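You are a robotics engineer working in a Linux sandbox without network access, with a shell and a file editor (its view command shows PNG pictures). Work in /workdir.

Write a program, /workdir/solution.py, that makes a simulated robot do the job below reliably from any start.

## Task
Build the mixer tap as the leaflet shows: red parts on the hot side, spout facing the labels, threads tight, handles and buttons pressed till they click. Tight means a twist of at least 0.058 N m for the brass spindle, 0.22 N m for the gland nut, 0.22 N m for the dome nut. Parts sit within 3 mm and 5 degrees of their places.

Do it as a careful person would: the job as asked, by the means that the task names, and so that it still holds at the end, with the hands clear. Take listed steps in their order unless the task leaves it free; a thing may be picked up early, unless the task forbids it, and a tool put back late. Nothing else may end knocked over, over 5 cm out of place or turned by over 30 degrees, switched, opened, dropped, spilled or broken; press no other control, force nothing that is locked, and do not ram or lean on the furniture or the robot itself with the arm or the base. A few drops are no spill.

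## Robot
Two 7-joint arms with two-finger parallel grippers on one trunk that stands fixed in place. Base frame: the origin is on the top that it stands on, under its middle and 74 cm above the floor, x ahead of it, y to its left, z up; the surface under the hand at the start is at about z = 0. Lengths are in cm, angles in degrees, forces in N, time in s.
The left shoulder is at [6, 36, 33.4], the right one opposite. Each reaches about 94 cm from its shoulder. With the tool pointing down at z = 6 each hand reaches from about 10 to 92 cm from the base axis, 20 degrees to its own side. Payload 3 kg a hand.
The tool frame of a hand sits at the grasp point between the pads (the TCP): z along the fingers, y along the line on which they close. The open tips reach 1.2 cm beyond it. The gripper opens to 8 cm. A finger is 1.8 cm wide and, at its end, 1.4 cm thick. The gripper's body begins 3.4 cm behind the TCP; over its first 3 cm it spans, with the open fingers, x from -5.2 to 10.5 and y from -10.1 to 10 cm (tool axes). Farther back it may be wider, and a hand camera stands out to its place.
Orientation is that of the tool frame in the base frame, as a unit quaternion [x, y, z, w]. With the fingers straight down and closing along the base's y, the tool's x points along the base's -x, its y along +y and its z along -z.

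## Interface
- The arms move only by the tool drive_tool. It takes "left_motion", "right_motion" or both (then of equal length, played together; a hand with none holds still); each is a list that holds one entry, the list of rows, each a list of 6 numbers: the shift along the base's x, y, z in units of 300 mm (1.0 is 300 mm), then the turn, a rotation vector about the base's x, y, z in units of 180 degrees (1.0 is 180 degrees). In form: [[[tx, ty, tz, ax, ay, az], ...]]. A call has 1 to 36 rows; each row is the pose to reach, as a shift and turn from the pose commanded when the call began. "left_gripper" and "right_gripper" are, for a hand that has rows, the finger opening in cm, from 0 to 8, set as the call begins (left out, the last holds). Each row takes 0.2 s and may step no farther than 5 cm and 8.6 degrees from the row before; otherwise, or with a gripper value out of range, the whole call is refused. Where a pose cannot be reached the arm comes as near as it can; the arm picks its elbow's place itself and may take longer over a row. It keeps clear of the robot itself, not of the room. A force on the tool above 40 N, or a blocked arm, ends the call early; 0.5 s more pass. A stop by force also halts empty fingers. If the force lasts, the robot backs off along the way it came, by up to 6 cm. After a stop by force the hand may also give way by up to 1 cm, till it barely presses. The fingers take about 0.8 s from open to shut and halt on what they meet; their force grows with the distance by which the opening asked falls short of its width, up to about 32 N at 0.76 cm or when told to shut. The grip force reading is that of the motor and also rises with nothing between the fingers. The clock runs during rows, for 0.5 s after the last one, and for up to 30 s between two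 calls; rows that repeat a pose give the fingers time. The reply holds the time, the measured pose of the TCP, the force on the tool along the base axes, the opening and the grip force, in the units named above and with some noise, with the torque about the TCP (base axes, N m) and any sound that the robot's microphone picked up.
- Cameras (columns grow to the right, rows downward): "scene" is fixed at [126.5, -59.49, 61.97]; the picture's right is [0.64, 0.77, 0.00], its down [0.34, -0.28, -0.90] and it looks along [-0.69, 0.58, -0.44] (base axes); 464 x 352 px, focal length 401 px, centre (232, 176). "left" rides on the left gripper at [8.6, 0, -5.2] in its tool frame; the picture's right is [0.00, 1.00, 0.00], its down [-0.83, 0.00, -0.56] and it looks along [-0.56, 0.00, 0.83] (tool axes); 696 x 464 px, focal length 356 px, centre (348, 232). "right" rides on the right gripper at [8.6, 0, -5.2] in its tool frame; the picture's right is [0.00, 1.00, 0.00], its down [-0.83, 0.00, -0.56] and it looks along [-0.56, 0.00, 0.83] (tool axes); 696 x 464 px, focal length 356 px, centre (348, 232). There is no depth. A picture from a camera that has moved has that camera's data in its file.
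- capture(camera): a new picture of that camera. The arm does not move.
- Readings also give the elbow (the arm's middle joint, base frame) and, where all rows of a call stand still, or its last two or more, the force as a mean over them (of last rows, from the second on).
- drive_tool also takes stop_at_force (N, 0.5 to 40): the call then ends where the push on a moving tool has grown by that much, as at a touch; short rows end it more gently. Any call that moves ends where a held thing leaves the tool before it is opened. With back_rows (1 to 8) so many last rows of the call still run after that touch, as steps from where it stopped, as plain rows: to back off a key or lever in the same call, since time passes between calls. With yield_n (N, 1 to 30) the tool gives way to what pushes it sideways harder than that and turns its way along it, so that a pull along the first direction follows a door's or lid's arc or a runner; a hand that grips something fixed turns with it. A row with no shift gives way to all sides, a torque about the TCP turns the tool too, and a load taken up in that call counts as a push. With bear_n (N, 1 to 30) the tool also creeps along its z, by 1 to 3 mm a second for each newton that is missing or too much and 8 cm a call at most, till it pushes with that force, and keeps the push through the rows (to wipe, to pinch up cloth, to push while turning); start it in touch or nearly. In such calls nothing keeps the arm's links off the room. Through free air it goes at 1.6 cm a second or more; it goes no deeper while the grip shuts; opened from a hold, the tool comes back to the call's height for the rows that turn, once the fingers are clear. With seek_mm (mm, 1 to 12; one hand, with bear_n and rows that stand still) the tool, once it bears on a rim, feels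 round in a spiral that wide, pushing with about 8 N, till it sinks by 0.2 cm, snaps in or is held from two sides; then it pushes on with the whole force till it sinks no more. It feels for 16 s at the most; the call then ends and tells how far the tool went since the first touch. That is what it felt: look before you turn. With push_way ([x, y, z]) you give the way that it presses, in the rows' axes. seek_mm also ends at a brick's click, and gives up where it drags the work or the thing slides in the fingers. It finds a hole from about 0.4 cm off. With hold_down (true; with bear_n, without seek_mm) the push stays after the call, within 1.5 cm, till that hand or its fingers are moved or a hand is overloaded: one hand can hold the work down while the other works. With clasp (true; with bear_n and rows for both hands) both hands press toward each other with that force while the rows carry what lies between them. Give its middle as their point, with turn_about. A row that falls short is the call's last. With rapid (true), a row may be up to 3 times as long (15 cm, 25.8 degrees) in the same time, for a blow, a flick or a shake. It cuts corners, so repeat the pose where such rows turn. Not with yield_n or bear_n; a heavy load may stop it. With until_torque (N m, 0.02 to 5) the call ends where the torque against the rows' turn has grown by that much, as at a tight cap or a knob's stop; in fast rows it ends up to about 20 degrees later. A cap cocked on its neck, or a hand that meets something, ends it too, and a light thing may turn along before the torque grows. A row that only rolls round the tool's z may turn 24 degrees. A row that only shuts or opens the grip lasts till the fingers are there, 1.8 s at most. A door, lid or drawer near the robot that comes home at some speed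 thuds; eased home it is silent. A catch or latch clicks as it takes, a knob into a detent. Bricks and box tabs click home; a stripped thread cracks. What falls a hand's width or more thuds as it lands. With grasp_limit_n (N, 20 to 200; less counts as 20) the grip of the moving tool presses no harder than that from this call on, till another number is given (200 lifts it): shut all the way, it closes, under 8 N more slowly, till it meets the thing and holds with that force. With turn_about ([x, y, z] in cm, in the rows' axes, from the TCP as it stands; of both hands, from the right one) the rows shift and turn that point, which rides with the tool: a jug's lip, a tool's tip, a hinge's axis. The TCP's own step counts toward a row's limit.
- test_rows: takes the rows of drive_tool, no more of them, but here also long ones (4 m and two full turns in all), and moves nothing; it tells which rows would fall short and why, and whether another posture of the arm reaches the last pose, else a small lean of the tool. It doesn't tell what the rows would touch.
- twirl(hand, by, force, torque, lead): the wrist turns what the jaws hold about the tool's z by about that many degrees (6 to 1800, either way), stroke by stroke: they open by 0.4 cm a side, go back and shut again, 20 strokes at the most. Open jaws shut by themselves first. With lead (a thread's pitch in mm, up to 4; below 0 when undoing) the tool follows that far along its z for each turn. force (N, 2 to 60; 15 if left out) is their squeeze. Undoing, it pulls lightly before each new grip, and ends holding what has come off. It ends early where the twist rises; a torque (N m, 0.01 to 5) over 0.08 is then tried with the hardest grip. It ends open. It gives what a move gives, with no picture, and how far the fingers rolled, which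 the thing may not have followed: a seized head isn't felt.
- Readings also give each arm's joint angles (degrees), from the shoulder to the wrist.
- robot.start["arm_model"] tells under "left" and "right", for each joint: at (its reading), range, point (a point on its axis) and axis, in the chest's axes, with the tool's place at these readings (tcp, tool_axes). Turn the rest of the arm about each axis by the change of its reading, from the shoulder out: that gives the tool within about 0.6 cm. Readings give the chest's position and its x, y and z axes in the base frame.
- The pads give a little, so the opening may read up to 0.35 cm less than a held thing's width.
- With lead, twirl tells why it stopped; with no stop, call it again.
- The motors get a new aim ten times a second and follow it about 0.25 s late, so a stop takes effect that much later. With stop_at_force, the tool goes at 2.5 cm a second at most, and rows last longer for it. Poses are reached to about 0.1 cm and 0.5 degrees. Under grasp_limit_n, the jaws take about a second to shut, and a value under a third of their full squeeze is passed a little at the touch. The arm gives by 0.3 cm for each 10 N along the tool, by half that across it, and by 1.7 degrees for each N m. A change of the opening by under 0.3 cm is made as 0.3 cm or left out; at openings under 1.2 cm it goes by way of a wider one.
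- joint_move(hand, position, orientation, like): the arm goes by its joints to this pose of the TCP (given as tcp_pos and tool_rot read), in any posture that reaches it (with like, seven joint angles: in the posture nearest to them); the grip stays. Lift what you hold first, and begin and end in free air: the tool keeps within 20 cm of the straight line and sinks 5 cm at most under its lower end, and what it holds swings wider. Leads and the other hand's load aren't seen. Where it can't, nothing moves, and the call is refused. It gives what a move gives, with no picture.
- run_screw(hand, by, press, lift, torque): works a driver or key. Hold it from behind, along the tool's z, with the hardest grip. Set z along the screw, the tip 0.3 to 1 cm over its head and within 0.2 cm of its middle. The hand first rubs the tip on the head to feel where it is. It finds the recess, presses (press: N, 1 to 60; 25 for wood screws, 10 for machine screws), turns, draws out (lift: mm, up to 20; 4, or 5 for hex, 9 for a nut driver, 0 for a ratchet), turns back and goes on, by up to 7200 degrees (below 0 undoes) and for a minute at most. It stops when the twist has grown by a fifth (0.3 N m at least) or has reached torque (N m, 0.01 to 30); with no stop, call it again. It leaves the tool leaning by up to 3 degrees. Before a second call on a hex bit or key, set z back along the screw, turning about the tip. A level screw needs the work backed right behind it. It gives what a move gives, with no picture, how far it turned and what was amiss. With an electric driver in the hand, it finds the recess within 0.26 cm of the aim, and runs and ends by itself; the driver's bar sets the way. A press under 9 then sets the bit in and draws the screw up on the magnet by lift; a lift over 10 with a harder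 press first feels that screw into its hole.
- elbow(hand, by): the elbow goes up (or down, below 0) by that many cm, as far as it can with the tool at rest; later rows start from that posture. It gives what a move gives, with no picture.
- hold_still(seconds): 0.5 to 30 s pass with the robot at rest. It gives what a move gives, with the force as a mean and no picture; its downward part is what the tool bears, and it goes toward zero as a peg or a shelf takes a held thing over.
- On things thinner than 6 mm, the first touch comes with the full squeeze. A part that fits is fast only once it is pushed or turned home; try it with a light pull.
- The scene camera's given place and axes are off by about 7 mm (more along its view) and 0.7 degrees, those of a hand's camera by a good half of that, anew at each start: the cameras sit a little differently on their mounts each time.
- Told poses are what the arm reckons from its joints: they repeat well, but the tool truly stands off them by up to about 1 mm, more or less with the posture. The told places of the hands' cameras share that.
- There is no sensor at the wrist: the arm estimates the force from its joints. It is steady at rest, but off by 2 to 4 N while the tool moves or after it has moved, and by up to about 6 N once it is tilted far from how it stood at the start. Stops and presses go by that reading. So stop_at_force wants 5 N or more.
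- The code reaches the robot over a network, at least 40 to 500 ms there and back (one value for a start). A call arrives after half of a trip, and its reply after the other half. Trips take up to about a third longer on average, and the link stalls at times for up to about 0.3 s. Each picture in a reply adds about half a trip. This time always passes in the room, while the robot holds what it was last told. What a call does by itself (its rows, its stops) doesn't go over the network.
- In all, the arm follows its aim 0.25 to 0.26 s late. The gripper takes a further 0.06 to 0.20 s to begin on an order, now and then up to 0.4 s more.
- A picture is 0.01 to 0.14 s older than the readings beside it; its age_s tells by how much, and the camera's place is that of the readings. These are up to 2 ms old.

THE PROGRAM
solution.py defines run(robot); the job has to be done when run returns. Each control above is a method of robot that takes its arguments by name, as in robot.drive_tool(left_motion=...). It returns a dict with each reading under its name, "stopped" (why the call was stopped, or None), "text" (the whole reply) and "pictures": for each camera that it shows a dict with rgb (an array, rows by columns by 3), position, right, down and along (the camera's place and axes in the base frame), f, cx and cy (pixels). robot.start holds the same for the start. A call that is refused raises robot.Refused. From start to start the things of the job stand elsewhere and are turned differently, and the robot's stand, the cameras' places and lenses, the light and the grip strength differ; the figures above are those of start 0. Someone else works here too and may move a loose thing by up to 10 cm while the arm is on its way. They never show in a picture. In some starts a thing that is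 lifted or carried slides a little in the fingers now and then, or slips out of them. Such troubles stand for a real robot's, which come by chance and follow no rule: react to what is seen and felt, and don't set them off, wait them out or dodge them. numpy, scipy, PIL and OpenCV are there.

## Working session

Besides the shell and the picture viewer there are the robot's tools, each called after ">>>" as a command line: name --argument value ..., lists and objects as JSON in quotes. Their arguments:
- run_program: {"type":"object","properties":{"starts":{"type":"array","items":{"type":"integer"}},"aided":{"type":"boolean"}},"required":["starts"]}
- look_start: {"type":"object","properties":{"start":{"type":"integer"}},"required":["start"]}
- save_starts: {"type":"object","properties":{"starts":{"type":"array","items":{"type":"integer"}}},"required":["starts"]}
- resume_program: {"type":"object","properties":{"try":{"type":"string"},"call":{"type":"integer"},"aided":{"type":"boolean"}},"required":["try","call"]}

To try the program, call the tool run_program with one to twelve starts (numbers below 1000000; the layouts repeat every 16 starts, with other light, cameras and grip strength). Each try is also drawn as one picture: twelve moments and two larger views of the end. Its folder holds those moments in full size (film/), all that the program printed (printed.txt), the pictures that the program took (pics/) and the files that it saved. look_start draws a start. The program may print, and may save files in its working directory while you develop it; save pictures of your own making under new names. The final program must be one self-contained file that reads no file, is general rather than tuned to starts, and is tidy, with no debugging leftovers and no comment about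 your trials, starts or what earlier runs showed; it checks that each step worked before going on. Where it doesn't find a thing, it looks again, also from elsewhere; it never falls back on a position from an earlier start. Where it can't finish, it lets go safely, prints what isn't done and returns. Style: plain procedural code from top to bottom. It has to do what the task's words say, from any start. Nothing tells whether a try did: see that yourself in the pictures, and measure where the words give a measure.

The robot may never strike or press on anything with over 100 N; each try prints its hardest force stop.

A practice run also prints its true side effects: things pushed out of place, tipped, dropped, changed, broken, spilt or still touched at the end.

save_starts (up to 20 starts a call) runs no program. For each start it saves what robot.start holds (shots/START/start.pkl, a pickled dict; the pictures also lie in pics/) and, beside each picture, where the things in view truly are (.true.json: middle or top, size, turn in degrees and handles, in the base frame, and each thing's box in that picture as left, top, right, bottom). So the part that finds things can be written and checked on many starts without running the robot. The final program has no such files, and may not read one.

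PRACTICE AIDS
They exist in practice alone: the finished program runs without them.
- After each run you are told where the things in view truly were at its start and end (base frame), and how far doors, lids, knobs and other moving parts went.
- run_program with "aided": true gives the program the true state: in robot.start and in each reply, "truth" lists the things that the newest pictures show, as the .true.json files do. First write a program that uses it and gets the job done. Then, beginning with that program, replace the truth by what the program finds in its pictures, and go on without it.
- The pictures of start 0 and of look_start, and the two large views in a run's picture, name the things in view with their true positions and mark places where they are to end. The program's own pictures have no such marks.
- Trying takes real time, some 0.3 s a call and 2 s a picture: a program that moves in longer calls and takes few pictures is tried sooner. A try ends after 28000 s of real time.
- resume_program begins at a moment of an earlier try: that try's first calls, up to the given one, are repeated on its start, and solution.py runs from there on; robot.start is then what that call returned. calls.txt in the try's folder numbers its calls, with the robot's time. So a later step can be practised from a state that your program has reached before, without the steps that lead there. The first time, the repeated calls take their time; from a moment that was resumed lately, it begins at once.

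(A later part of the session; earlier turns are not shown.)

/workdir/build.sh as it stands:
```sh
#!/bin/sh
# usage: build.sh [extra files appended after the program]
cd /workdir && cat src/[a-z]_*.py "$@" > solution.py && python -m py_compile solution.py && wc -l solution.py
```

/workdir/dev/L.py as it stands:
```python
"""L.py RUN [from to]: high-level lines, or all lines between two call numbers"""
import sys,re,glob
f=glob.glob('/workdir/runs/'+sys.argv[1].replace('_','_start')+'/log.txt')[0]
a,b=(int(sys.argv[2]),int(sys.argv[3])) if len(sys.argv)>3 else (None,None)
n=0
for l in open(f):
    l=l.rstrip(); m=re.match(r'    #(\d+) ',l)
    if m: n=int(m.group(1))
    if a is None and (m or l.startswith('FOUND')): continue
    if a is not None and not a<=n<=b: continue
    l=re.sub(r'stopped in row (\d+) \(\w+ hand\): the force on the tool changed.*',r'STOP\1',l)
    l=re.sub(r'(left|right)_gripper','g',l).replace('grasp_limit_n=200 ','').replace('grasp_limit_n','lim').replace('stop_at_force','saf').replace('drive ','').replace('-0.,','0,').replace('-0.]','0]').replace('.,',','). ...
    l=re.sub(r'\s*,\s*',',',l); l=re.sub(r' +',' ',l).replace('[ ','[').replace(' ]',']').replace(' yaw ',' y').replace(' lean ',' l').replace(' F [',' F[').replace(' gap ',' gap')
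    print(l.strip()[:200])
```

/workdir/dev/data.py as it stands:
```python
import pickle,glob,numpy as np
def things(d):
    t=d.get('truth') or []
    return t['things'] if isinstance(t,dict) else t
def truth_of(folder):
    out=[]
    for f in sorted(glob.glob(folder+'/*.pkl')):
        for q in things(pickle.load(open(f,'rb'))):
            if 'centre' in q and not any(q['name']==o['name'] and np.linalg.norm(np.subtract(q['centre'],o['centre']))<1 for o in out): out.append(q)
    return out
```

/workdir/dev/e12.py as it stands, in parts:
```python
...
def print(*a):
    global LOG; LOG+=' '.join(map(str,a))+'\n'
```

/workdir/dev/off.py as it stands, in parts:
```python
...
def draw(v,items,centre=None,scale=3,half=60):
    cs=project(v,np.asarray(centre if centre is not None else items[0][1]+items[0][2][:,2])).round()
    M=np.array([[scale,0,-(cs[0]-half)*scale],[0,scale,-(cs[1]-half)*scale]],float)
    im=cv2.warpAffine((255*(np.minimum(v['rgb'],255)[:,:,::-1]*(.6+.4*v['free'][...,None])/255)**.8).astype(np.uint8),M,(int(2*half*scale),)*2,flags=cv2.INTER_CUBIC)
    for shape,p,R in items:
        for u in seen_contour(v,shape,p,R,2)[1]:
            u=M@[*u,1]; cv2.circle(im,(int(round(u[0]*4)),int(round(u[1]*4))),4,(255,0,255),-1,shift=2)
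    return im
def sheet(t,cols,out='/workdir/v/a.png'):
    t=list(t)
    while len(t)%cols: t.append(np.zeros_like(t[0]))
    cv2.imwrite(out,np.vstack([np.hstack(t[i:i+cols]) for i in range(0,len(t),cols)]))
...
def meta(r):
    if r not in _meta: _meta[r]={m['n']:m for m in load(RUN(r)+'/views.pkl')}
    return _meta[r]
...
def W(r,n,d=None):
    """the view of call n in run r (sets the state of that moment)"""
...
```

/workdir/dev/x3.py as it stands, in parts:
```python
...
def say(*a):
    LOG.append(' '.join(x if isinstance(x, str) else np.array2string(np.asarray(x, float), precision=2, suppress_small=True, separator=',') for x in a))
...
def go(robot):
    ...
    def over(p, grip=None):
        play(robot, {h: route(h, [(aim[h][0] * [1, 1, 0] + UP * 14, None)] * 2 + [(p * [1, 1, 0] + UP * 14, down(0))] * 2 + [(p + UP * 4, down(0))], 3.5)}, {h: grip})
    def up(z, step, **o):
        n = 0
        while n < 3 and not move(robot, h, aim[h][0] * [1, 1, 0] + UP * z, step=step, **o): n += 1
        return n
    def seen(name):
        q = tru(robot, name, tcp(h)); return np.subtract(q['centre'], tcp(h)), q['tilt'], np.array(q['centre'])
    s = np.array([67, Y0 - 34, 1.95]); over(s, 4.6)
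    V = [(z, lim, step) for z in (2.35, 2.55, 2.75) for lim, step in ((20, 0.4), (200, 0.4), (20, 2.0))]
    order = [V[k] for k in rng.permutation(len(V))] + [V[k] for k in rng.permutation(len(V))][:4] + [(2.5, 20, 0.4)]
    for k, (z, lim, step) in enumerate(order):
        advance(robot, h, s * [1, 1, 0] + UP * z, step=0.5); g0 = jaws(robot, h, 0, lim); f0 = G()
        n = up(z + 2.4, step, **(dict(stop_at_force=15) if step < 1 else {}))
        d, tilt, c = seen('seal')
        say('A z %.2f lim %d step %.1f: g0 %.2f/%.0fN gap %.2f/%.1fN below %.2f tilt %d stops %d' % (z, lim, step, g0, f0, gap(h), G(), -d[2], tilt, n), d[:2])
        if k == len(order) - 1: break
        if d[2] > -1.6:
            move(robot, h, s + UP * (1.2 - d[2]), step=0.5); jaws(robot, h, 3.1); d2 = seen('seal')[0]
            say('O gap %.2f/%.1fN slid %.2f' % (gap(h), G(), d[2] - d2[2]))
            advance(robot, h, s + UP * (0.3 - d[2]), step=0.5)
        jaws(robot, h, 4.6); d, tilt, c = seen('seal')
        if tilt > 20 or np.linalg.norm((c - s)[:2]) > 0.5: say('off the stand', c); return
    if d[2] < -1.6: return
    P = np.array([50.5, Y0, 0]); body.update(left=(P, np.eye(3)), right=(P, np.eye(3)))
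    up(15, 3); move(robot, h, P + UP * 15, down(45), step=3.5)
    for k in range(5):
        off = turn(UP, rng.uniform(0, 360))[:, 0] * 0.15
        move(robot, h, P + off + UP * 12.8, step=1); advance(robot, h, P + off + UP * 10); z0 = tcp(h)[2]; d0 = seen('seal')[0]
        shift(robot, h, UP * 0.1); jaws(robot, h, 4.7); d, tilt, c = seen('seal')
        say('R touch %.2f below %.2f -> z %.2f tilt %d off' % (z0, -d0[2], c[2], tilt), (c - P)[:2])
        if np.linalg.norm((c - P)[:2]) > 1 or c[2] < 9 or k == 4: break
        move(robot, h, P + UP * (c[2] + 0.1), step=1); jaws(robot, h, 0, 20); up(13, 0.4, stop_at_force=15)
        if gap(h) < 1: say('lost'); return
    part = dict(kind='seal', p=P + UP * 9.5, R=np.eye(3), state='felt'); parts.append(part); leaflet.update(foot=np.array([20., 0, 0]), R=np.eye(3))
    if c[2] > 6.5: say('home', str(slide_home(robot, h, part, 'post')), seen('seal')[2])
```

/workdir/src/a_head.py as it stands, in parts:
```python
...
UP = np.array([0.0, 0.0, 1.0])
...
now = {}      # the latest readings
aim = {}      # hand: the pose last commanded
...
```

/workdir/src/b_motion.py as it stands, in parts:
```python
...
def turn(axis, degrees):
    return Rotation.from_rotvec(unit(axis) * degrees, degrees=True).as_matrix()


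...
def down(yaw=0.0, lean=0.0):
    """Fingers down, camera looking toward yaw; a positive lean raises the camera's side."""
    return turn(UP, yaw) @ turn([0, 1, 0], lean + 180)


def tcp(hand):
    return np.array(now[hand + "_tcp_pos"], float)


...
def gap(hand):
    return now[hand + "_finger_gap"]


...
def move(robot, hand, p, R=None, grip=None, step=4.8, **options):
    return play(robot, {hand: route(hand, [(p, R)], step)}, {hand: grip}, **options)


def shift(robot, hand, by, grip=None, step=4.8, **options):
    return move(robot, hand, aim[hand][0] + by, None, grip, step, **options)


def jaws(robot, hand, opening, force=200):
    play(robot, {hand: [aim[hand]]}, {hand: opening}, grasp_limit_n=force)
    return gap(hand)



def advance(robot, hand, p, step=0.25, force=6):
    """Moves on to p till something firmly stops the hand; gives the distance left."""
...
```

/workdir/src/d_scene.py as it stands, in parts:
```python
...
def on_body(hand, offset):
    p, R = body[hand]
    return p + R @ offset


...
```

```bash
cd /workdir; dmesg 2>/dev/null | tail -5; python dev/L.py 026_66 | sed -n '/did not come free/,$p' | grep -v SCORES | cut -c1-150 | head -24; python dev/L.py 026_66 339 362 | cut -c1-130; python dev/L.py 026_76 | grep -A3 TROUBLE | cut -c1-140 | head -40
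```

```text
!! TROUBLE fit_part the seal did not come free
LOCATE #308 True seal [67.0,-39.85,1.95] tilt 0 hd 77 sc 0.87 T-m [0.0,-0.15,0.0] tilt 0
!! TROUBLE fit_part the seal did not come free
LOCATE #321 True seal [66.94,-39.97,1.95] tilt 0 hd -75 sc 0.90 T-m [0.06,-0.03,0.0] tilt 0
!! TROUBLE fit_part the seal did not come free
LOCATE #334 True seal [66.91,-39.86,1.95] tilt 0 hd 59 sc 0.93 T-m [-0.01,-0.14,0.0] tilt 0
PICK right fit cost 6 gap1.92 [0.04,0.,1.2] [0,0,-1]
INHAND #340 0. [0.04,0.,1.2] [0,0,-1] seal [50.51,-6.04,11.84] tilt 0 hd 22 sc 0.93 T-m [0.09,0.14,0.11] tilt 1
RELEASED
FEEL seal right 4.20
DONE seal post t1058 #360 cpu 95
LOCATE #364 True spout [62.04,-20.25,0.87] tilt 2 hd 102 sc 1.03 T-m [-0.08,0.14,0.65] tilt 3
PICK right fit cost 6 gap3.48 [-0.02,0.,4.13] [0,0,-1]
INHAND #370 0. [-0.02,0.,4.13] [0,0,-1] spout [50.54,-5.99,11.82] tilt 0 hd 0 sc 1.03 T-m [0.07,0.06,0.67] tilt 1
INHAND #378 0. [-0.02,0.,4.13] [0,0,-1] spout [50.47,-6.0,11.79] tilt 0 hd -0 sc 1.03 T-m [0.02,0.41,0.62] tilt 2
INHAND #384 0. [-0.02,0.,4.13] [0,0,-1] spout [50.52,-6.03,11.8] tilt 0 hd 0 sc 1.03 T-m [-0.03,0.5,0.61] tilt 5
!! TROUBLE fit_part the spout does not go in
SETDOWN #396 [63.5,-24.01,9.05]
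LOCATE #400 True spout [63.72,-23.93,0.87] tilt 3 hd -88 sc 1.03 T-m [-0.05,-0.09,0.82] tilt 3
PICK right fit cost 6 gap3.48 [0.02,-0.,4.17] [0,0,-1]
INHAND #406 0. [0.02,-0.,4.17] [0,0,-1] spout [50.54,-6.0,11.84] tilt 0 hd -0 sc 1.03 T-m [0.07,-0.09,0.85] tilt 1
INHAND #413 0. [0.02,-0.,4.17] [0,0,-1] spout [50.51,-5.99,11.94] tilt 0 hd 0 sc 1.03 T-m [0.0,0.38,0.71] tilt 4
IN spout foot 5.57
!! TROUBLE fit_part the spout is not at its site
#339 t1023 r [50.54,-6.01,13.04] y45 l0 F[-1,2,1] gap1.80
INHAND #340 0. [0.04,0.,1.2] [0,0,-1] seal [50.51,-6.04,11.84] tilt 0 hd 22 sc 0.93 T-m [0.09,0.14,0.11] tilt 1
#341 t1024 r [50.55,-5.95,12.6] y45 l0 F[0,3,1] gap1.80
#342 t1026 r saf=6 [50.58,-5.93,11.85] y45 l0 F[0,3,2] gap1.83 STOP6
#343 t1027 r saf=6 [50.59,-5.93,11.85] y45 l0 F[-1,2,2] gap1.83 STOP3
#344 t1028 r [50.6,-5.91,11.95] y45 l0 F[0,3,1] gap1.83
#345 t1029 r g=3.7 [50.61,-5.91,11.94] y45 l0 F[0,3,1] gap3.72
#346 t1030 r g=4.92 [50.61,-5.91,11.94] y45 l0 F[0,3,1] gap4.92
RELEASED
#347 t1031 r [50.52,-5.98,13.33] y45 l0 F[0,3,0] gap4.92
#348 t1033 r g=2.5 [50.5,-5.99,13.4] y45 l0 F[0,3,0] gap2.52
#349 t1034 r g=2.5 [50.5,-5.99,13.4] y45 l0 F[0,3,0] gap2.52
#350 t1036 r saf=6 [50.38,-5.87,12.07] y45 l0 F[-1,4,2] gap2.55 STOP5
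#351 t1037 r saf=6 [50.44,-5.88,11.96] y45 l0 F[-2,4,2] gap2.55 STOP2
#352 t1038 r saf=6 [50.38,-5.94,11.75] y45 l0 F[-1,3,1] gap2.52 STOP3
#353 t1039 r saf=6 [50.43,-5.96,11.52] y45 l0 F[-2,4,0] gap2.55 STOP3
FEEL seal right 4.20
#354 t1044 r bear_n=9 [50.48,-6.15,10.98] y135 l1 F[-8,-6,16] gap2.37
#355 t1045 r [50.54,-5.99,10.99] y135 l0 F[-2,0,2] gap2.52
#356 t1047 r saf=28 [50.6,-5.83,10.73] y134 l0 F[0,0,0] gap2.55 STOP6
#357 t1051 r bear_n=9 [50.83,-5.91,9.59] y45 l0 F[5,0,7] gap2.73
#358 t1052 r [50.64,-6.05,9.7] y45 l0 F[9,0,1] gap2.70
#359 t1056 r saf=28 [50.55,-6.1,7.39] y45 l0 F[-2,0,1] gap2.73 STOP20
#360 t1058 r [50.49,-6.04,9.32] y45 l0 F[-1,1,0] gap2.55
DONE seal post t1058 #360 cpu 95
#361 t1060 r g=8.0 [61.94,-19.11,15.33] y104 l0 F[0,3,3] gap7.98
!! TROUBLE fit_part the gland nut slipped in the fingers
SCORES sea0.96 han0.93 spo0.87 dom0.86 red1.21 blu1.09 han0.76 gla1.06 MISSING [] cpu 93
LOCATE #299 True gland nut [61.03,12.21,0.85] tilt 0 hd -111 sc 0.95 T-m [-0.03,-0.01,0.05] tilt 0
PICK left fit cost 6 gap3.64 [-0.02,-0.,1.91] [0,0,-1]
--
!! TROUBLE fit_part the seal did not come free
LOCATE #338 True seal [66.82,-40.01,1.95] tilt 0 hd 152 sc 0.86 T-m [0.18,0.01,0.0] tilt 0
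!! TROUBLE fit_part the seal did not come free
LOCATE #350 True seal [66.84,-40.03,1.95] tilt 0 hd -159 sc 0.82 T-m [0.16,0.03,0.0] tilt 0
!! TROUBLE fit_part the seal did not come free
LOCATE #363 True seal [66.79,-40.04,1.95] tilt 0 hd -158 sc 0.82 T-m [0.11,0.04,0.0] tilt 0
!! TROUBLE fit_part the seal did not come free
LOCATE #375 True seal [66.8,-40.03,1.95] tilt 0 hd 173 sc 0.83 T-m [0.1,0.03,0.0] tilt 0
!! TROUBLE fit_part the seal did not come free
LOCATE #388 False seal [66.74,-40.05,2.28] tilt 0 hd 135 sc 0.83 T-m [-4.14,2.75,-1.33] tilt 0
SCORES han0.93 spo0.87 red1.21 blu1.09 han0.76 sea1.00 dom0.76 MISSING [] cpu 105
LOCATE #412 True seal [62.65,-37.33,0.79] tilt 0 hd -144 sc 0.90 T-m [-0.05,0.03,0.16] tilt 0
--
!! TROUBLE fit_part the spout slipped in the fingers
PICK right shift cost 5 gap3.48 [0.03,0.,4.05] [0,0,-1]
SETDOWN #472 [45.36,-33.97,9.45]
LOCATE #476 True spout [45.42,-33.92,0.88] tilt 1 hd -0 sc 0.89 T-m [0.06,0.09,0.52] tilt 3
```

```bash
cd /workdir; cat > /tmp/q.py <<'E'
exec(open('dev/off.py').read())
r='026_66'
for n,m in meta(r).items():
    if 338<n<440:
        q=[q for q in m['truth'] if 'seal' in q['name']]
        if q: print(n,q[0]['centre'],q[0]['tilt'],end=' | ')
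t=[]
for n in (340,370,378,384,406,413):
    v=W(r,n); t.append(draw(v,[],on_body('right',UP*9.5),scale=2,half=110))
sheet(t,3)
E
python /tmp/q.py; python dev/L.py 026_66 369 386 | cut -c1-150; python dev/L.py 026_66 405 420 | cut -c1-150
```

```text
340 [50.6, -5.9, 12.2] 1 | 362 [51.5, -7.0, 7.5] 90 | 364 [51.5, -7.0, 7.5] 90 | 370 [51.5, -7.0, 7.5] 90 | 378 [51.2, -7.3, 7.5] 90 | 384 [51.2, -7.5, 7.5] 90 | 398 [51.2, -7.6, 7.5] 90 | 400 [51.2, -7.6, 7.5] 90 | 406 [51.2, -7.6, 7.5] 90 | 413 [51.9, -9.4, 5.2] 180 | 430 [52.0, -9.4, 5.2] 180 | 431 [52.0, -9.4, 5.2] 180 | 433 [52.0, -9.4, 5.2] 180 | 434 [52.0, -9.4, 5.2] 180 | 436 [52.0, -9.4, 5.2] 180 | 437 [52.0, -9.4, 5.2] 180 | 439 [52.0, -9.4, 5.2] 180 | #369 t1082 r [50.53,-6.01,15.95] y90 l0 F[0,1,-1] gap3.48
INHAND #370 0. [-0.02,0.,4.13] [0,0,-1] spout [50.54,-5.99,11.82] tilt 0 hd 0 sc 1.03 T-m [0.07,0.06,0.67] tilt 1
#371 t1083 r [50.52,-6.02,15.61] y90 l0 F[0,1,0] gap3.48
#372 t1087 r saf=6 [50.51,-5.82,12.23] y90 l0 F[-1,4,2] gap3.51 STOP17
#373 t1089 r saf=6 [50.53,-5.85,12.01] y90 l0 F[0,4,3] gap3.51 STOP4
#374 t1090 r saf=6 [50.51,-5.89,11.84] y90 l1 F[-1,5,3] gap3.51 STOP4
#375 t1092 r saf=6 [50.51,-5.89,11.9] y90 l1 F[1,6,1] gap3.51 STOP4
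#376 t1102 r bear_n=9 seek_mm=3 [50.36,-6.4,11.96] y87 l1 F[1,2,5] gap3.51 the right tool went since the first touch: [-0.16,-0.52,0.06] | stopped in 
#377 t1104 r [50.48,-6.01,15.92] y90 l0 F[0,0,2] gap3.51
INHAND #378 0. [-0.02,0.,4.13] [0,0,-1] spout [50.47,-6.0,11.79] tilt 0 hd -0 sc 1.03 T-m [0.02,0.41,0.62] tilt 2
#379 t1105 r [50.46,-6.03,15.49] y90 l0 F[0,0,1] gap3.51
#380 t1109 r saf=6 [50.47,-5.97,12.21] y90 l0 F[-1,0,8] gap3.51 STOP17
#381 t1110 r saf=6 [50.49,-5.96,12.32] y90 l0 F[0,2,7] gap3.51 STOP2
#382 t1122 r bear_n=9 seek_mm=3 [50.4,-6.14,12.09] y90 l1 F[2,4,2] gap3.51 the right tool went since the first touch: [-0.07,-0.21,-0.21] | stopped in
#383 t1124 r [50.53,-6.,15.93] y90 l1 F[0,3,-1] gap3.48
INHAND #384 0. [-0.02,0.,4.13] [0,0,-1] spout [50.52,-6.03,11.8] tilt 0 hd 0 sc 1.03 T-m [-0.03,0.5,0.61] tilt 5
#385 t1125 r [50.53,-6.,15.54] y90 l1 F[0,2,-1] gap3.48
#386 t1128 r saf=6 [50.49,-6.06,13.16] y90 l1 F[1,1,-2] gap3.48 STOP12
#405 t1183 r [50.53,-6.,16.01] y90 l0 F[0,3,0] gap3.48
INHAND #406 0. [0.02,-0.,4.17] [0,0,-1] spout [50.54,-6.0,11.84] tilt 0 hd -0 sc 1.03 T-m [0.07,-0.09,0.85] tilt 1
#407 t1184 r [50.51,-6.,15.58] y90 l0 F[0,4,0] gap3.48
#408 t1188 r saf=6 [50.48,-5.93,12.27] y90 l0 F[-1,2,7] gap3.51 STOP17
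#409 t1190 r saf=6 [50.51,-5.86,11.89] y90 l0 F[0,4,5] gap3.51 STOP5
#410 t1191 r saf=6 [50.54,-5.83,11.98] y90 l0 F[1,5,3] gap3.51 STOP2
#411 t1206 r bear_n=9 seek_mm=3 [50.43,-6.14,11.64] y91 l1 F[3,5,2] gap3.51 the right tool went since the first touch: [-0.1,-0.29,-0.29] | stopped in
#412 t1208 r [50.48,-5.97,16.11] y90 l0 F[0,2,-2] gap3.48
INHAND #413 0. [0.02,-0.,4.17] [0,0,-1] spout [50.51,-5.99,11.94] tilt 0 hd 0 sc 1.03 T-m [0.0,0.38,0.71] tilt 4
#414 t1209 r [50.47,-5.98,15.69] y90 l0 F[0,2,-1] gap3.48
#415 t1212 r saf=6 [50.49,-6.05,13.18] y90 l0 F[0,1,0] gap3.48 STOP12
#416 t1214 r saf=6 [50.48,-6.1,11.94] y90 l0 F[0,3,1] gap3.48 STOP7
#417 t1215 r saf=6 [50.49,-6.1,11.94] y90 l0 F[0,2,0] gap3.48 STOP2
#418 t1221 r bear_n=9 seek_mm=3 [50.44,-6.3,9.66] y91 l3 F[-1,2,1] gap3.48 the right tool went since the first touch: [-0.04,-0.22,-2.24] | stopped in
IN spout foot 5.57
#419 t1222 r saf=15 [50.43,-6.31,9.7] y91 l2 F[0,2,-1] gap3.48
#420 t1223 r [50.41,-6.32,9.73] y91 l2 F[0,2,-2] gap3.48
```

View /workdir/v/a.png

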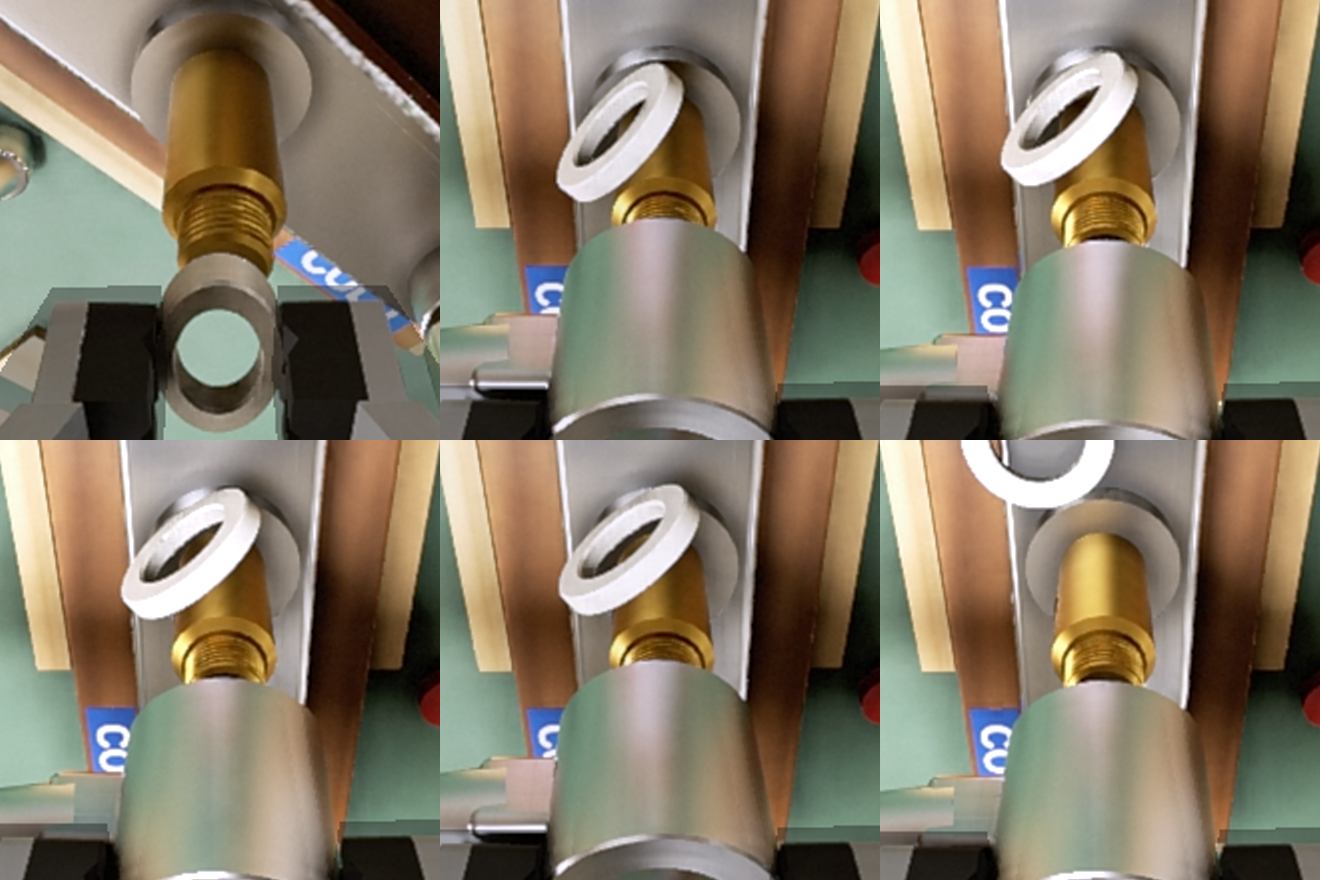

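```bash
cd /workdir; cat runs/024_*/log.txt | grep -v '^A' | sort | cut -c1-110 | grep -v washer | awk 'NR%2==0' | head -40; grep -h 'FEEL seal' runs/026_*/log.txt | tr '\n' ' '
```

```text
B packing w 0.00 lim 20 back 0: z 2.14 2.19 F 3 g0 1.15/18.4N gap 1.15/17.6N below 0.80 tilt 0 stops 0
B packing w 1.60 lim 200 back 0.08: z 2.13 2.27 F 1 g0 1.62/3.3N gap 1.62/2.9N below 0.95 tilt 0 stops 0
B packing w 1.60 lim 200 back 0.08: z 2.19 2.33 F 1 g0 1.65/2.7N gap 1.43/0.1N below 3.68 tilt 0 stops 1
B packing w 1.60 lim 200 back 0: z 2.14 2.18 F 5 g0 1.54/5.2N gap 1.54/4.8N below 0.92 tilt 0 stops 0
B packing w 1.85 lim 200 back 0.08: z 2.12 2.27 F 1 g0 1.61/3.8N gap 1.93/0.0N below 3.78 tilt 0 stops 0
B packing w 1.85 lim 200 back 0.08: z 2.20 2.34 F 2 g0 1.84/2.3N gap 1.84/1.7N below 1.01 tilt 1 stops 0
B packing w 1.85 lim 200 back 0: z 2.14 2.25 F 2 g0 1.71/3.0N gap 1.71/3.2N below 0.92 tilt 1 stops 0
B packing w 2.05 lim 200 back 0.08: z 2.12 2.26 F 3 g0 2.06/0.8N gap 2.06/1.0N below 1.05 tilt 0 stops 0
B packing w 2.05 lim 200 back 0.08: z 2.20 2.34 F 2 g0 1.96/1.1N gap 1.96/1.1N below 1.10 tilt 1 stops 0
B packing w 2.05 lim 200 back 0: z 2.12 2.14 F 2 g0 2.06/1.1N gap 2.06/1.3N below 0.85 tilt 0 stops 0
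B seal w 0.00 lim 20 back 0: z 2.12 2.15 F 2 g0 1.89/15.6N gap 1.82/18.7N below 1.02 tilt 0 stops 0
B seal w 0.00 lim 20 back 0: z 2.16 2.19 F -3 g0 1.79/17.9N gap 1.77/17.5N below 0.98 tilt 0 stops 0
B seal w 2.60 lim 200 back 0.08: z 2.15 2.30 F 1 g0 2.65/2.5N gap 2.65/2.0N below 1.12 tilt 0 stops 0
B seal w 2.60 lim 200 back 0: z 2.11 2.14 F 1 g0 2.48/4.0N gap 2.48/4.2N below 1.05 tilt 0 stops 0
B seal w 2.60 lim 200 back 0: z 2.16 2.25 F 1 g0 2.64/2.2N gap 2.64/2.4N below 1.10 tilt 0 stops 0
B seal w 2.90 lim 200 back 0.08: z 2.16 2.25 F -1 g0 2.72/2.2N gap 3.00/0.0N below 3.73 tilt 0 stops 0
B seal w 2.90 lim 200 back 0: z 2.14 2.14 F 0 g0 2.90/2.6N gap 2.83/0.0N below 3.86 tilt 0 stops 1
B seal w 2.90 lim 200 back 0: z 2.15 2.17 F -1 g0 2.75/2.9N gap 2.74/1.5N below 1.11 tilt 0 stops 0
B seal w 3.17 lim 200 back 0.08: z 2.15 2.23 F 2 g0 3.20/1.3N gap 3.20/1.0N below 1.21 tilt 0 stops 0
B seal w 3.17 lim 200 back 0: z 2.14 2.14 F 0 g0 3.08/0.9N gap 3.08/1.2N below 1.06 tilt 0 stops 0
B seal w 3.17 lim 200 back 0: z 2.15 2.17 F 2 g0 3.18/0.8N gap 3.15/0.1N below 3.86 tilt 0 stops 0
empty 2.6 2.59/0.0N
empty 2.6 2.60/0.0N
empty 2.6 2.60/0.0N
empty 2.6 2.61/0.0N
empty 2.6 2.62/0.1N
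empty 2.6 2.66/0.1N
off the stand [ 67.6,-39.4,  2.1]
packing lies badly [ 55. ,-34.1,  1.6] 15.
seal lies badly [ 56. ,-18.2,  1.8] 22.
seal lies badly [ 67.6,-39.4,  2.1] 32.
  FEEL seal right 3.84   FEEL seal right 4.12   FEEL seal right 4.20   FEEL seal right 4.19   FEEL seal right 3.98   FEEL seal right 4.24   FEEL seal right 3.99   FEEL seal right 3.70 
```

```bash
cd /workdir; python - <<'E'
s=open('dev/x3.py').read()
head=s[:s.index("    s = np.array([67, Y0 - 34, 1.95])")]
open('dev/x4.py','w').write(head+'''    s = np.array([67, Y0 - 34, 1.95]); over(s, 4.6)
    def raise_(by):
        goal = aim[h][0] + UP * by; log = ''
        for _ in range(3):
            if move(robot, h, goal, step=0.4, stop_at_force=10): break
            log += 'L' if 'left the tool' in str(now['stopped']) else 'F'
            if log[-1] == 'F': break
        return log or '-'
    V = [(z, w) for z in (2.2, 2.45) for w in (3.2, 3.3, 3.4)]
    order = [V[k] for k in rng.permutation(len(V))] + [(2.2, 3.3)] * 3
    for k, (z, w) in enumerate(order):
        advance(robot, h, s * [1, 1, 0] + UP * z + [*rng.normal(0, 0.07, 2), 0], step=0.5); g0 = jaws(robot, h, w, 20); f0 = G()
        n = raise_(2.0); g1, f1 = gap(h), G(); g2 = jaws(robot, h, 0, 20)
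        d, tilt, c = seen('seal')
        say('A z %.2f w %.2f: g0 %.2f/%.0fN %s g1 %.2f/%.1fN g2 %.2f below %.2f tilt %d' % (z, w, g0, f0, n, g1, f1, g2, -d[2], tilt), d[:2])
        if k >= 5 and d[2] > -1.5 and g2 < 2.3: break
        if d[2] > -1.6: advance(robot, h, s + UP * (0.3 - d[2]) - d * [1, 1, 0], step=0.5)
        jaws(robot, h, 4.6); d, tilt, c = seen('seal')
        if c[2] > 2.3 and np.linalg.norm((c - s)[:2]) < 0.6:
            move(robot, h, s + UP * 3.5, step=1); jaws(robot, h, 2.3); advance(robot, h, s + UP * 1.5); move(robot, h, s + UP * 3, step=1); jaws(robot, h, 4.6); d, tilt, c = seen('seal')
        if tilt > 20 or np.linalg.norm((c - s)[:2]) > 0.5: say('off the stand', c); return
    P = np.array([50.5, Y0, 0])
    up(15, 3); move(robot, h, P + UP * 15, down(45), step=3.5)
    for k in range(9):
        m = int(rng.integers(3)); size = rng.choice([0.15, 0.25, 0.35]); off = turn(UP, rng.uniform(0, 360))[:, 0] * size
        d0 = seen('seal')[0]
        if d0[2] < -1.7 or gap(h) < 1: say('lost'); return
        q = P + off - d0 * [1, 1, 0]
        move(robot, h, q + UP * 12.8, step=1); advance(robot, h, q + UP * 11.0); z0 = tcp(h)[2]; d0, _, c0 = seen('seal')
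        if m != 2: shift(robot, h, UP * 0.1)
        for w in ((3.7,), (2.3, 2.8, 3.3, 3.7), (2.6,))[m]: jaws(robot, h, w)
        if m == 2: move(robot, h, q + UP * 11.0, step=0.25, stop_at_force=6); jaws(robot, h, 3.7)
        jaws(robot, h, 4.9); d, tilt, c = seen('seal')
        say('R m%d' % m, 'off', (c0 - P) @ down(45) * [1, 1, 0], 'touch %.2f below %.2f -> z %.2f tilt %d' % (z0, -d0[2], c[2], tilt), (c - P)[:2])
        if np.linalg.norm((c - P)[:2]) > 1.2 or c[2] < 9 or tilt > 35: break
        move(robot, h, c + UP * 0.3, step=1); jaws(robot, h, 2.6 if c[2] > 9.6 else 3.3, 20); raise_(2.0); jaws(robot, h, 0, 20); up(13.5, 1)
''')
E
./build.sh dev/x4.py
```

```text
1578 solution.py
```

>>> run_program --starts '[64,65,66,70,75,76,78,79]' --aided true

```text
start 64: the program ran to its end; ended at 109 s after 88 calls; force stops 0; side effects: none; picture: runs/027_start64/film.png
truly, at the start (base frame, cm): red jumper valve middle [59.3, 18.1, 2.5], turned -21.0 degrees; brass washer middle [67.0, -28.5, 2.2], turned 90.0 degrees; cone packing middle [59.5, -35.0, 2.3], turned 90.0 degrees; black jumper valve middle [53.9, -28.5, 2.5], turned 155.0 degrees; brass washer middle [67.0, 26.5, 2.2], turned 90.0 degrees; cone packing middle [59.5, 33.0, 2.3], turned 90.0 degrees; spout seal middle [67.0, -35.0, 2.2], turned 90.0 degrees; swivel spout middle [65.7, 0.1, 2.9], turned -105.0 degrees; brass spindle middle [43.5, -34.1, 1.7], turned 168.0 degrees; gland nut middle [54.5, -34.5, 2.0], turned -150.0 degrees; fluted handle middle [64.0, -23.3, 2.6], turned 96.0 degrees; red index button middle [71.4, 19.7, 1.7], turned 177.0 degrees; brass spindle middle [65.6, 9.6, 1.7], turned 110.0 degrees; gland nut middle [51.3, 19.6, 2.0], turned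 91.0 degrees; fluted handle middle [34.9, 25.2, 1.7], turned -141.0 degrees; blue index button middle [47.4, -27.7, 1.7], turned 146.0 degrees
truly, at the end (base frame, cm): red jumper valve middle [59.3, 18.1, 2.5], turned -21.0 degrees; brass washer middle [67.0, -28.5, 2.2], turned 90.0 degrees; cone packing middle [59.5, -35.0, 2.3], turned 90.0 degrees; black jumper valve middle [53.9, -28.5, 2.5], turned 155.0 degrees; brass washer middle [67.0, 26.5, 2.2], turned 90.0 degrees; cone packing middle [59.5, 33.0, 2.3], turned 90.0 degrees; spout seal middle [49.8, -0.7, 10.0], turned 87.0 degrees; swivel spout middle [65.7, 0.1, 2.9], turned -105.0 degrees; brass spindle middle [43.5, -34.1, 1.7], turned 168.0 degrees; gland nut middle [54.5, -34.5, 2.0], turned -150.0 degrees; fluted handle middle [64.0, -23.3, 2.6], turned 96.0 degrees; red index button middle [71.4, 19.7, 1.7], turned 177.0 degrees; brass spindle middle [65.6, 9.6, 1.7], turned 110.0 degrees; gland nut middle [51.3, 19.6, 2.0], turned 91.0 degrees; fluted handle middle [34.9, 25.2, 1.7], turned -141.0 degrees; blue index button middle [47.4, -27.7, 1.7], turned 146.0 degrees

start 65: the program ran to its end; ended at 15 s after 10 calls; force stops 0; side effects: none; picture: runs/027_start65/film.png
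truly, at the start (base frame, cm): red jumper valve middle [70.3, 5.9, 2.5], turned 110.0 degrees; brass washer middle [67.0, -28.5, 2.2], turned 90.0 degrees; cone packing middle [59.5, -35.0, 2.3], turned 90.0 degrees; black jumper valve middle [70.9, -25.2, 2.5], turned -85.0 degrees; brass washer middle [67.0, 26.5, 2.2], turned 90.0 degrees; cone packing middle [59.5, 33.0, 2.3], turned 90.0 degrees; spout seal middle [67.0, -35.0, 2.2], turned 90.0 degrees; swivel spout middle [69.1, -5.9, 2.9], turned 3.0 degrees; brass spindle middle [40.9, -35.7, 1.7], turned 24.0 degrees; gland nut middle [54.5, -30.4, 2.0], turned 84.0 degrees; fluted handle middle [47.2, -37.7, 2.6], turned -100.0 degrees; red index button middle [63.9, 13.4, 1.7], turned -96.0 degrees; brass spindle middle [42.6, 17.2, 1.7], turned -174.0 degrees; gland nut middle [48.8, 24.7, 2.0], turned 10.0 degrees; fluted handle middle [35.3, 29.0, 1.7], turned 38.0 degrees; blue index button middle [48.7, -28.4, 1.7], turned -151.0 degrees
truly, at the end (base frame, cm): red jumper valve middle [70.3, 5.9, 2.5], turned 110.0 degrees; brass washer middle [67.0, -28.5, 2.2], turned 90.0 degrees; cone packing middle [59.5, -35.0, 2.3], turned 90.0 degrees; black jumper valve middle [70.9, -25.2, 2.5], turned -85.0 degrees; brass washer middle [67.0, 26.5, 2.2], turned 90.0 degrees; cone packing middle [59.5, 33.0, 2.3], turned 90.0 degrees; spout seal middle [66.2, -35.3, 2.1], turned 91.0 degrees; swivel spout middle [69.1, -5.9, 2.9], turned 3.0 degrees; gland nut middle [54.5, -30.4, 2.0], turned 84.0 degrees; red index button middle [63.9, 13.4, 1.7], turned -96.0 degrees; brass spindle middle [42.6, 17.2, 1.7], turned -174.0 degrees; gland nut middle [48.8, 24.7, 2.0], turned 10.0 degrees; fluted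 handle middle [35.3, 29.0, 1.7], turned 38.0 degrees; dome nut middle [69.8, 36.1, 1.9], turned -57.0 degrees; tap board middle [55.5, -1.0, 1.6], turned 90.0 degrees; mixer body middle [50.5, -1.0, 5.9], turned 90.0 degrees

start 66: the program ran to its end; ended at 90 s after 70 calls; force stops 0; side effects: none; picture: runs/027_start66/film.png
truly, at the start (base frame, cm): red jumper valve middle [40.6, 15.4, 2.5], turned -17.0 degrees; brass washer middle [67.0, -33.5, 2.2], turned 90.0 degrees; cone packing middle [59.5, -40.0, 2.3], turned 90.0 degrees; black jumper valve middle [58.4, -35.6, 2.5], turned 86.0 degrees; brass washer middle [67.0, 21.5, 2.2], turned 90.0 degrees; cone packing middle [59.5, 28.0, 2.3], turned 90.0 degrees; spout seal middle [67.0, -40.0, 2.2], turned 90.0 degrees; swivel spout middle [60.7, -13.9, 2.9], turned -167.0 degrees; brass spindle middle [53.1, -38.1, 1.7], turned -156.0 degrees; gland nut middle [49.0, -29.3, 2.0], turned -33.0 degrees; fluted handle middle [42.3, -38.0, 2.6], turned -135.0 degrees; brass spindle middle [59.1, 7.6, 1.7], turned -113.0 degrees; gland nut middle [53.8, 12.9, 2.0], turned 98.0 degrees; fluted handle middle [42.0, 24.2, 2.6], turned 125.0 degrees; blue index button middle [56.6, -27.7, 1.7], turned -166.0 degrees; dome nut middle [50.0, 25.6, 1.9], turned 62.0 degrees
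truly, at the end (base frame, cm): red jumper valve middle [40.6, 15.4, 2.5], turned -17.0 degrees; brass washer middle [67.0, -33.5, 2.2], turned 90.0 degrees; cone packing middle [59.5, -40.0, 2.3], turned 90.0 degrees; black jumper valve middle [58.4, -35.6, 2.5], turned 86.0 degrees; brass washer middle [67.0, 21.5, 2.2], turned 90.0 degrees; cone packing middle [59.5, 28.0, 2.3], turned 90.0 degrees; spout seal middle [50.1, -5.8, 10.1], turned 150.0 degrees; swivel spout middle [60.7, -13.9, 2.9], turned -167.0 degrees; brass spindle middle [53.0, -38.1, 1.7], turned -156.0 degrees; gland nut middle [49.0, -29.3, 2.0], turned -33.0 degrees; fluted handle middle [42.3, -38.0, 2.6], turned -135.0 degrees; red index button middle [42.2, 1.5, 1.7], turned 8.0 degrees; brass spindle middle [59.1, 7.6, 1.7], turned -113.0 degrees; gland nut middle [53.8, 12.9, 2.0], turned 98.0 degrees; fluted handle middle [42.0, 24.2, 2.6], turned 125.0 degrees; blue index button middle [56.6, -27.7, 1.7], turned -166.0 degrees

start 70: the program ran to its end; ended at 82 s after 66 calls; force stops 0; side effects: none; picture: runs/027_start70/film.png
truly, at the start (base frame, cm): red jumper valve middle [52.0, 13.1, 2.5], turned 168.0 degrees; brass washer middle [67.0, -33.5, 2.2], turned 90.0 degrees; cone packing middle [59.5, -40.0, 2.3], turned 90.0 degrees; black jumper valve middle [67.0, -27.0, 2.5], turned 90.0 degrees; brass washer middle [67.0, 21.5, 2.2], turned 90.0 degrees; cone packing middle [59.5, 28.0, 2.3], turned 90.0 degrees; spout seal middle [67.0, -40.0, 2.2], turned 90.0 degrees; swivel spout middle [72.0, -11.1, 2.5], turned 29.0 degrees; brass spindle middle [47.8, -28.2, 1.7], turned 64.0 degrees; gland nut middle [61.5, -33.0, 2.0], turned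 76.0 degrees; fluted handle middle [48.6, -37.1, 2.6], turned -80.0 degrees; brass spindle middle [71.8, 18.0, 1.4], turned 110.0 degrees; gland nut middle [50.6, 20.8, 2.0], turned 97.0 degrees; fluted handle middle [46.3, 28.2, 2.6], turned 5.0 degrees; blue index button middle [47.2, -43.0, 1.7], turned 130.0 degrees; dome nut middle [72.3, 9.3, 1.6], turned 125.0 degrees
truly, at the end (base frame, cm): red jumper valve middle [52.0, 13.1, 2.5], turned 168.0 degrees; cone packing middle [59.5, -40.0, 2.3], turned 90.0 degrees; black jumper valve middle [67.0, -27.0, 2.5], turned 90.0 degrees; brass washer middle [67.0, 21.5, 2.2], turned 90.0 degrees; cone packing middle [59.5, 28.0, 2.3], turned 90.0 degrees; spout seal middle [50.1, -5.8, 10.1], turned 147.0 degrees; swivel spout middle [72.0, -11.1, 2.5], turned 29.0 degrees; brass spindle middle [47.8, -28.2, 1.7], turned 64.0 degrees; gland nut middle [61.5, -33.0, 2.0], turned 76.0 degrees; fluted handle middle [48.6, -37.1, 2.6], turned -80.0 degrees; red index button middle [41.5, 15.3, 1.7], turned -122.0 degrees; brass spindle middle [71.8, 18.0, 1.4], turned 109.0 degrees; gland nut middle [50.6, 20.8, 2.0], turned 97.0 degrees; fluted handle middle [46.3, 28.2, 2.6], turned 5.0 degrees; blue index button middle [47.2, -43.0, 1.7], turned 130.0 degrees; dome nut middle [72.3, 9.3, 1.6], turned 124.0 degrees

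start 75: the program ran to its end; ended at 25 s after 18 calls; force stops 0; side effects: none; picture: runs/027_start75/film.png
truly, at the start (base frame, cm): red jumper valve middle [60.0, 10.8, 2.5], turned -55.0 degrees; brass washer middle [67.0, -28.5, 2.2], turned 90.0 degrees; cone packing middle [59.5, -35.0, 2.3], turned 90.0 degrees; black jumper valve middle [42.9, -36.1, 2.5], turned -104.0 degrees; brass washer middle [67.0, 26.5, 2.2], turned 90.0 degrees; cone packing middle [59.5, 33.0, 2.3], turned 90.0 degrees; spout seal middle [67.0, -35.0, 2.2], turned 90.0 degrees; swivel spout middle [65.8, -12.0, 2.5], turned 93.0 degrees; brass spindle middle [48.8, -25.7, 1.7], turned -117.0 degrees; gland nut middle [50.4, -33.9, 2.0], turned 8.0 degrees; fluted handle middle [41.3, -23.7, 2.6], turned -70.0 degrees; red index button middle [63.9, 15.7, 1.7], turned -101.0 degrees; gland nut middle [54.0, 21.7, 2.0], turned -138.0 degrees; fluted handle middle [49.2, 35.7, 2.6], turned 176.0 degrees; blue index button middle [56.8, -29.7, 1.7], turned -160.0 degrees; dome nut middle [64.8, 35.0, 1.9], turned -169.0 degrees
truly, at the end (base frame, cm): red jumper valve middle [60.0, 10.8, 2.5], turned -55.0 degrees; brass washer middle [67.0, -28.5, 2.2], turned 90.0 degrees; cone packing middle [59.5, -35.0, 2.3], turned 90.0 degrees; brass washer middle [67.0, 26.5, 2.2], turned 90.0 degrees; cone packing middle [59.5, 33.0, 2.3], turned 90.0 degrees; spout seal middle [67.7, -34.4, 2.1], turned 83.0 degrees; swivel spout middle [65.8, -12.0, 2.5], turned 93.0 degrees; fluted handle middle [41.3, -23.7, 2.6], turned -70.0 degrees; red index button middle [63.9, 15.7, 1.7], turned -101.0 degrees; gland nut middle [54.0, 21.7, 2.0], turned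 -138.0 degrees; fluted handle middle [49.2, 35.7, 2.6], turned 176.0 degrees; dome nut middle [64.8, 35.0, 1.9], turned -169.0 degrees; tap board middle [55.5, -1.0, 1.6], turned 90.0 degrees; mixer body middle [50.5, -1.0, 5.9], turned 90.0 degrees; yellow t-shirt middle [35.0, 63.1, 0.2], its own corners (two of the hem, then the upper outer ends) [[18.3, 40.0, 0.2], [51.6, 40.0, 0.2], [60.2, 74.6, 0.3], [9.7, 74.6, 0.3]], the middle of its top edge [35.0, 83.4, 0.2], 100% lying open

start 76: the program ran to its end; ended at 87 s after 71 calls; force stops 0; side effects: none; picture: runs/027_start76/film.png
truly, at the start (base frame, cm): red jumper valve middle [66.1, 9.1, 2.5], turned 64.0 degrees; brass washer middle [67.0, -33.5, 2.2], turned 90.0 degrees; cone packing middle [59.5, -40.0, 2.3], turned 90.0 degrees; black jumper valve middle [63.2, -31.9, 2.5], turned 108.0 degrees; brass washer middle [67.0, 21.5, 2.2], turned 90.0 degrees; cone packing middle [59.5, 28.0, 2.3], turned 90.0 degrees; spout seal middle [67.0, -40.0, 2.2], turned 90.0 degrees; swivel spout middle [66.6, -6.0, 2.9], turned -130.0 degrees; brass spindle middle [62.9, -43.1, 1.7], turned -90.0 degrees; gland nut middle [65.6, -26.1, 2.0], turned 72.0 degrees; fluted handle middle [48.3, -26.7, 2.6], turned -13.0 degrees; brass spindle middle [40.9, 13.0, 1.7], turned -54.0 degrees; gland nut middle [66.0, 15.9, 2.0], turned 175.0 degrees; fluted handle middle [38.8, 31.8, 2.2], turned -87.0 degrees; blue index button middle [48.2, -42.6, 1.7], turned 114.0 degrees; dome nut middle [72.4, 28.0, 1.6], turned 1.0 degrees
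truly, at the end (base frame, cm): red jumper valve middle [66.1, 9.1, 2.5], turned 64.0 degrees; brass washer middle [67.0, -33.5, 2.2], turned 90.0 degrees; cone packing middle [59.5, -40.0, 2.3], turned 90.0 degrees; black jumper valve middle [63.2, -31.9, 2.5], turned 108.0 degrees; brass washer middle [67.0, 21.5, 2.2], turned 90.0 degrees; cone packing middle [59.5, 28.0, 2.3], turned 90.0 degrees; spout seal middle [50.7, -5.8, 10.1], turned 142.0 degrees; swivel spout middle [66.6, -6.0, 2.9], turned -130.0 degrees; brass spindle middle [62.9, -43.1, 1.7], turned -90.0 degrees; gland nut middle [65.6, -26.1, 2.0], turned 72.0 degrees; fluted handle middle [48.3, -26.7, 2.6], turned -13.0 degrees; red index button middle [49.6, 14.4, 1.7], turned -98.0 degrees; brass spindle middle [40.9, 13.0, 1.7], turned -54.0 degrees; gland nut middle [66.0, 15.9, 2.0], turned 175.0 degrees; fluted handle middle [38.8, 31.8, 2.2], turned -87.0 degrees; blue index button middle [48.2, -42.6, 1.7], turned 114.0 degrees

start 78: the program ran to its end; ended at 85 s after 70 calls; force stops 0; side effects: mx seal is still touched; picture: runs/027_start78/film.png
truly, at the start (base frame, cm): red jumper valve middle [48.4, 13.9, 2.5], turned 0.0 degrees; brass washer middle [67.0, -33.5, 2.2], turned 90.0 degrees; cone packing middle [59.5, -40.0, 2.3], turned 90.0 degrees; black jumper valve middle [63.4, -35.3, 2.5], turned -170.0 degrees; brass washer middle [67.0, 21.5, 2.2], turned 90.0 degrees; cone packing middle [59.5, 28.0, 2.3], turned 90.0 degrees; spout seal middle [67.0, -40.0, 2.2], turned 90.0 degrees; swivel spout middle [66.3, -4.9, 2.9], turned -79.0 degrees; brass spindle middle [44.1, -42.1, 1.7], turned -12.0 degrees; gland nut middle [40.7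, -28.8, 2.0], turned -152.0 degrees; fluted handle middle [54.2, -27.2, 2.6], turned -143.0 degrees; red index button middle [69.8, 13.9, 1.7], turned 84.0 degrees; gland nut middle [46.0, 21.9, 2.0], turned -2.0 degrees; fluted handle middle [34.9, 21.6, 1.7], turned -121.0 degrees; blue index button middle [56.8, -34.4, 1.7], turned -122.0 degrees; dome nut middle [65.1, 29.0, 1.9], turned 63.0 degrees
truly, at the end (base frame, cm): red jumper valve middle [48.4, 13.9, 2.5], turned 0.0 degrees; brass washer middle [67.0, -33.5, 2.2], turned 90.0 degrees; cone packing middle [59.5, -40.0, 2.3], turned 90.0 degrees; black jumper valve middle [63.4, -35.3, 2.5], turned -170.0 degrees; brass washer middle [67.0, 21.5, 2.2], turned 90.0 degrees; cone packing middle [59.5, 28.0, 2.3], turned 90.0 degrees; spout seal middle [49.4, -4.9, 12.3], turned 112.0 degrees; swivel spout middle [66.3, -4.9, 2.9], turned -79.0 degrees; brass spindle middle [44.1, -42.1, 1.7], turned -12.0 degrees; gland nut middle [40.7, -28.8, 2.0], turned -152.0 degrees; fluted handle middle [54.2, -27.2, 2.6], turned -143.0 degrees; red index button middle [69.8, 13.9, 1.7], turned 84.0 degrees; brass spindle middle [41.6, 6.1, 1.7], turned -156.0 degrees; gland nut middle [46.0, 21.9, 2.0], turned -2.0 degrees; fluted handle middle [34.9, 21.6, 1.7], turned -121.0 degrees; blue index button middle [56.8, -34.4, 1.7], turned -122.0 degrees

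start 79: the program ran to its end; ended at 87 s after 74 calls; force stops 0; side effects: none; picture: runs/027_start79/film.png
truly, at the start (base frame, cm): brass washer middle [67.0, -33.5, 2.2], turned 90.0 degrees; cone packing middle [59.5, -40.0, 2.3], turned 90.0 degrees; black jumper valve middle [54.8, -27.8, 2.5], turned 37.0 degrees; brass washer middle [67.0, 21.5, 2.2], turned 90.0 degrees; cone packing middle [59.5, 28.0, 2.3], turned 90.0 degrees; spout seal middle [67.0, -40.0, 2.2], turned 90.0 degrees; swivel spout middle [69.8, -7.0, 3.1], turned -160.0 degrees; brass spindle middle [53.5, -34.3, 1.7], turned -143.0 degrees; gland nut middle [44.4, -31.5, 2.0], turned -3.0 degrees; fluted handle middle [43.3, -38.5, 2.6], turned -44.0 degrees; red index button middle [52.4, 18.9, 1.7], turned 8.0 degrees; brass spindle middle [45.9, 17.9, 1.7], turned -77.0 degrees; gland nut middle [62.8, 6.7, 2.0], turned -130.0 degrees; fluted handle middle [45.2, 28.9, 2.6], turned -23.0 degrees; blue index button middle [54.3, -40.3, 1.7], turned 90.0 degrees; dome nut middle [54.5, 30.3, 1.9], turned -112.0 degrees
truly, at the end (base frame, cm): brass washer middle [67.0, -33.5, 2.2], turned 90.0 degrees; black jumper valve middle [54.8, -27.8, 2.5], turned 37.0 degrees; brass washer middle [67.0, 21.5, 2.2], turned 90.0 degrees; cone packing middle [59.5, 28.0, 2.3], turned 90.0 degrees; spout seal middle [51.1, -6.3, 10.1], turned 99.0 degrees; swivel spout middle [69.8, -7.0, 3.1], turned -160.0 degrees; brass spindle middle [53.5, -34.3, 1.7], turned -143.0 degrees; gland nut middle [44.4, -31.5, 2.0], turned -3.0 degrees; fluted handle middle [43.3, -38.5, 2.6], turned -44.0 degrees; red index button middle [52.4, 18.9, 1.7], turned 8.0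 degrees; brass spindle middle [46.0, 17.9, 1.7], turned -77.0 degrees; gland nut middle [62.8, 6.7, 2.0], turned -130.0 degrees; fluted handle middle [45.2, 28.9, 2.6], turned -23.0 degrees; blue index button middle [54.3, -40.3, 1.7], turned 90.0 degrees; dome nut middle [54.5, 30.3, 1.9], turned -112.0 degrees; mixer body middle [50.5, -6.0, 5.9], turned 90.0 degrees
```

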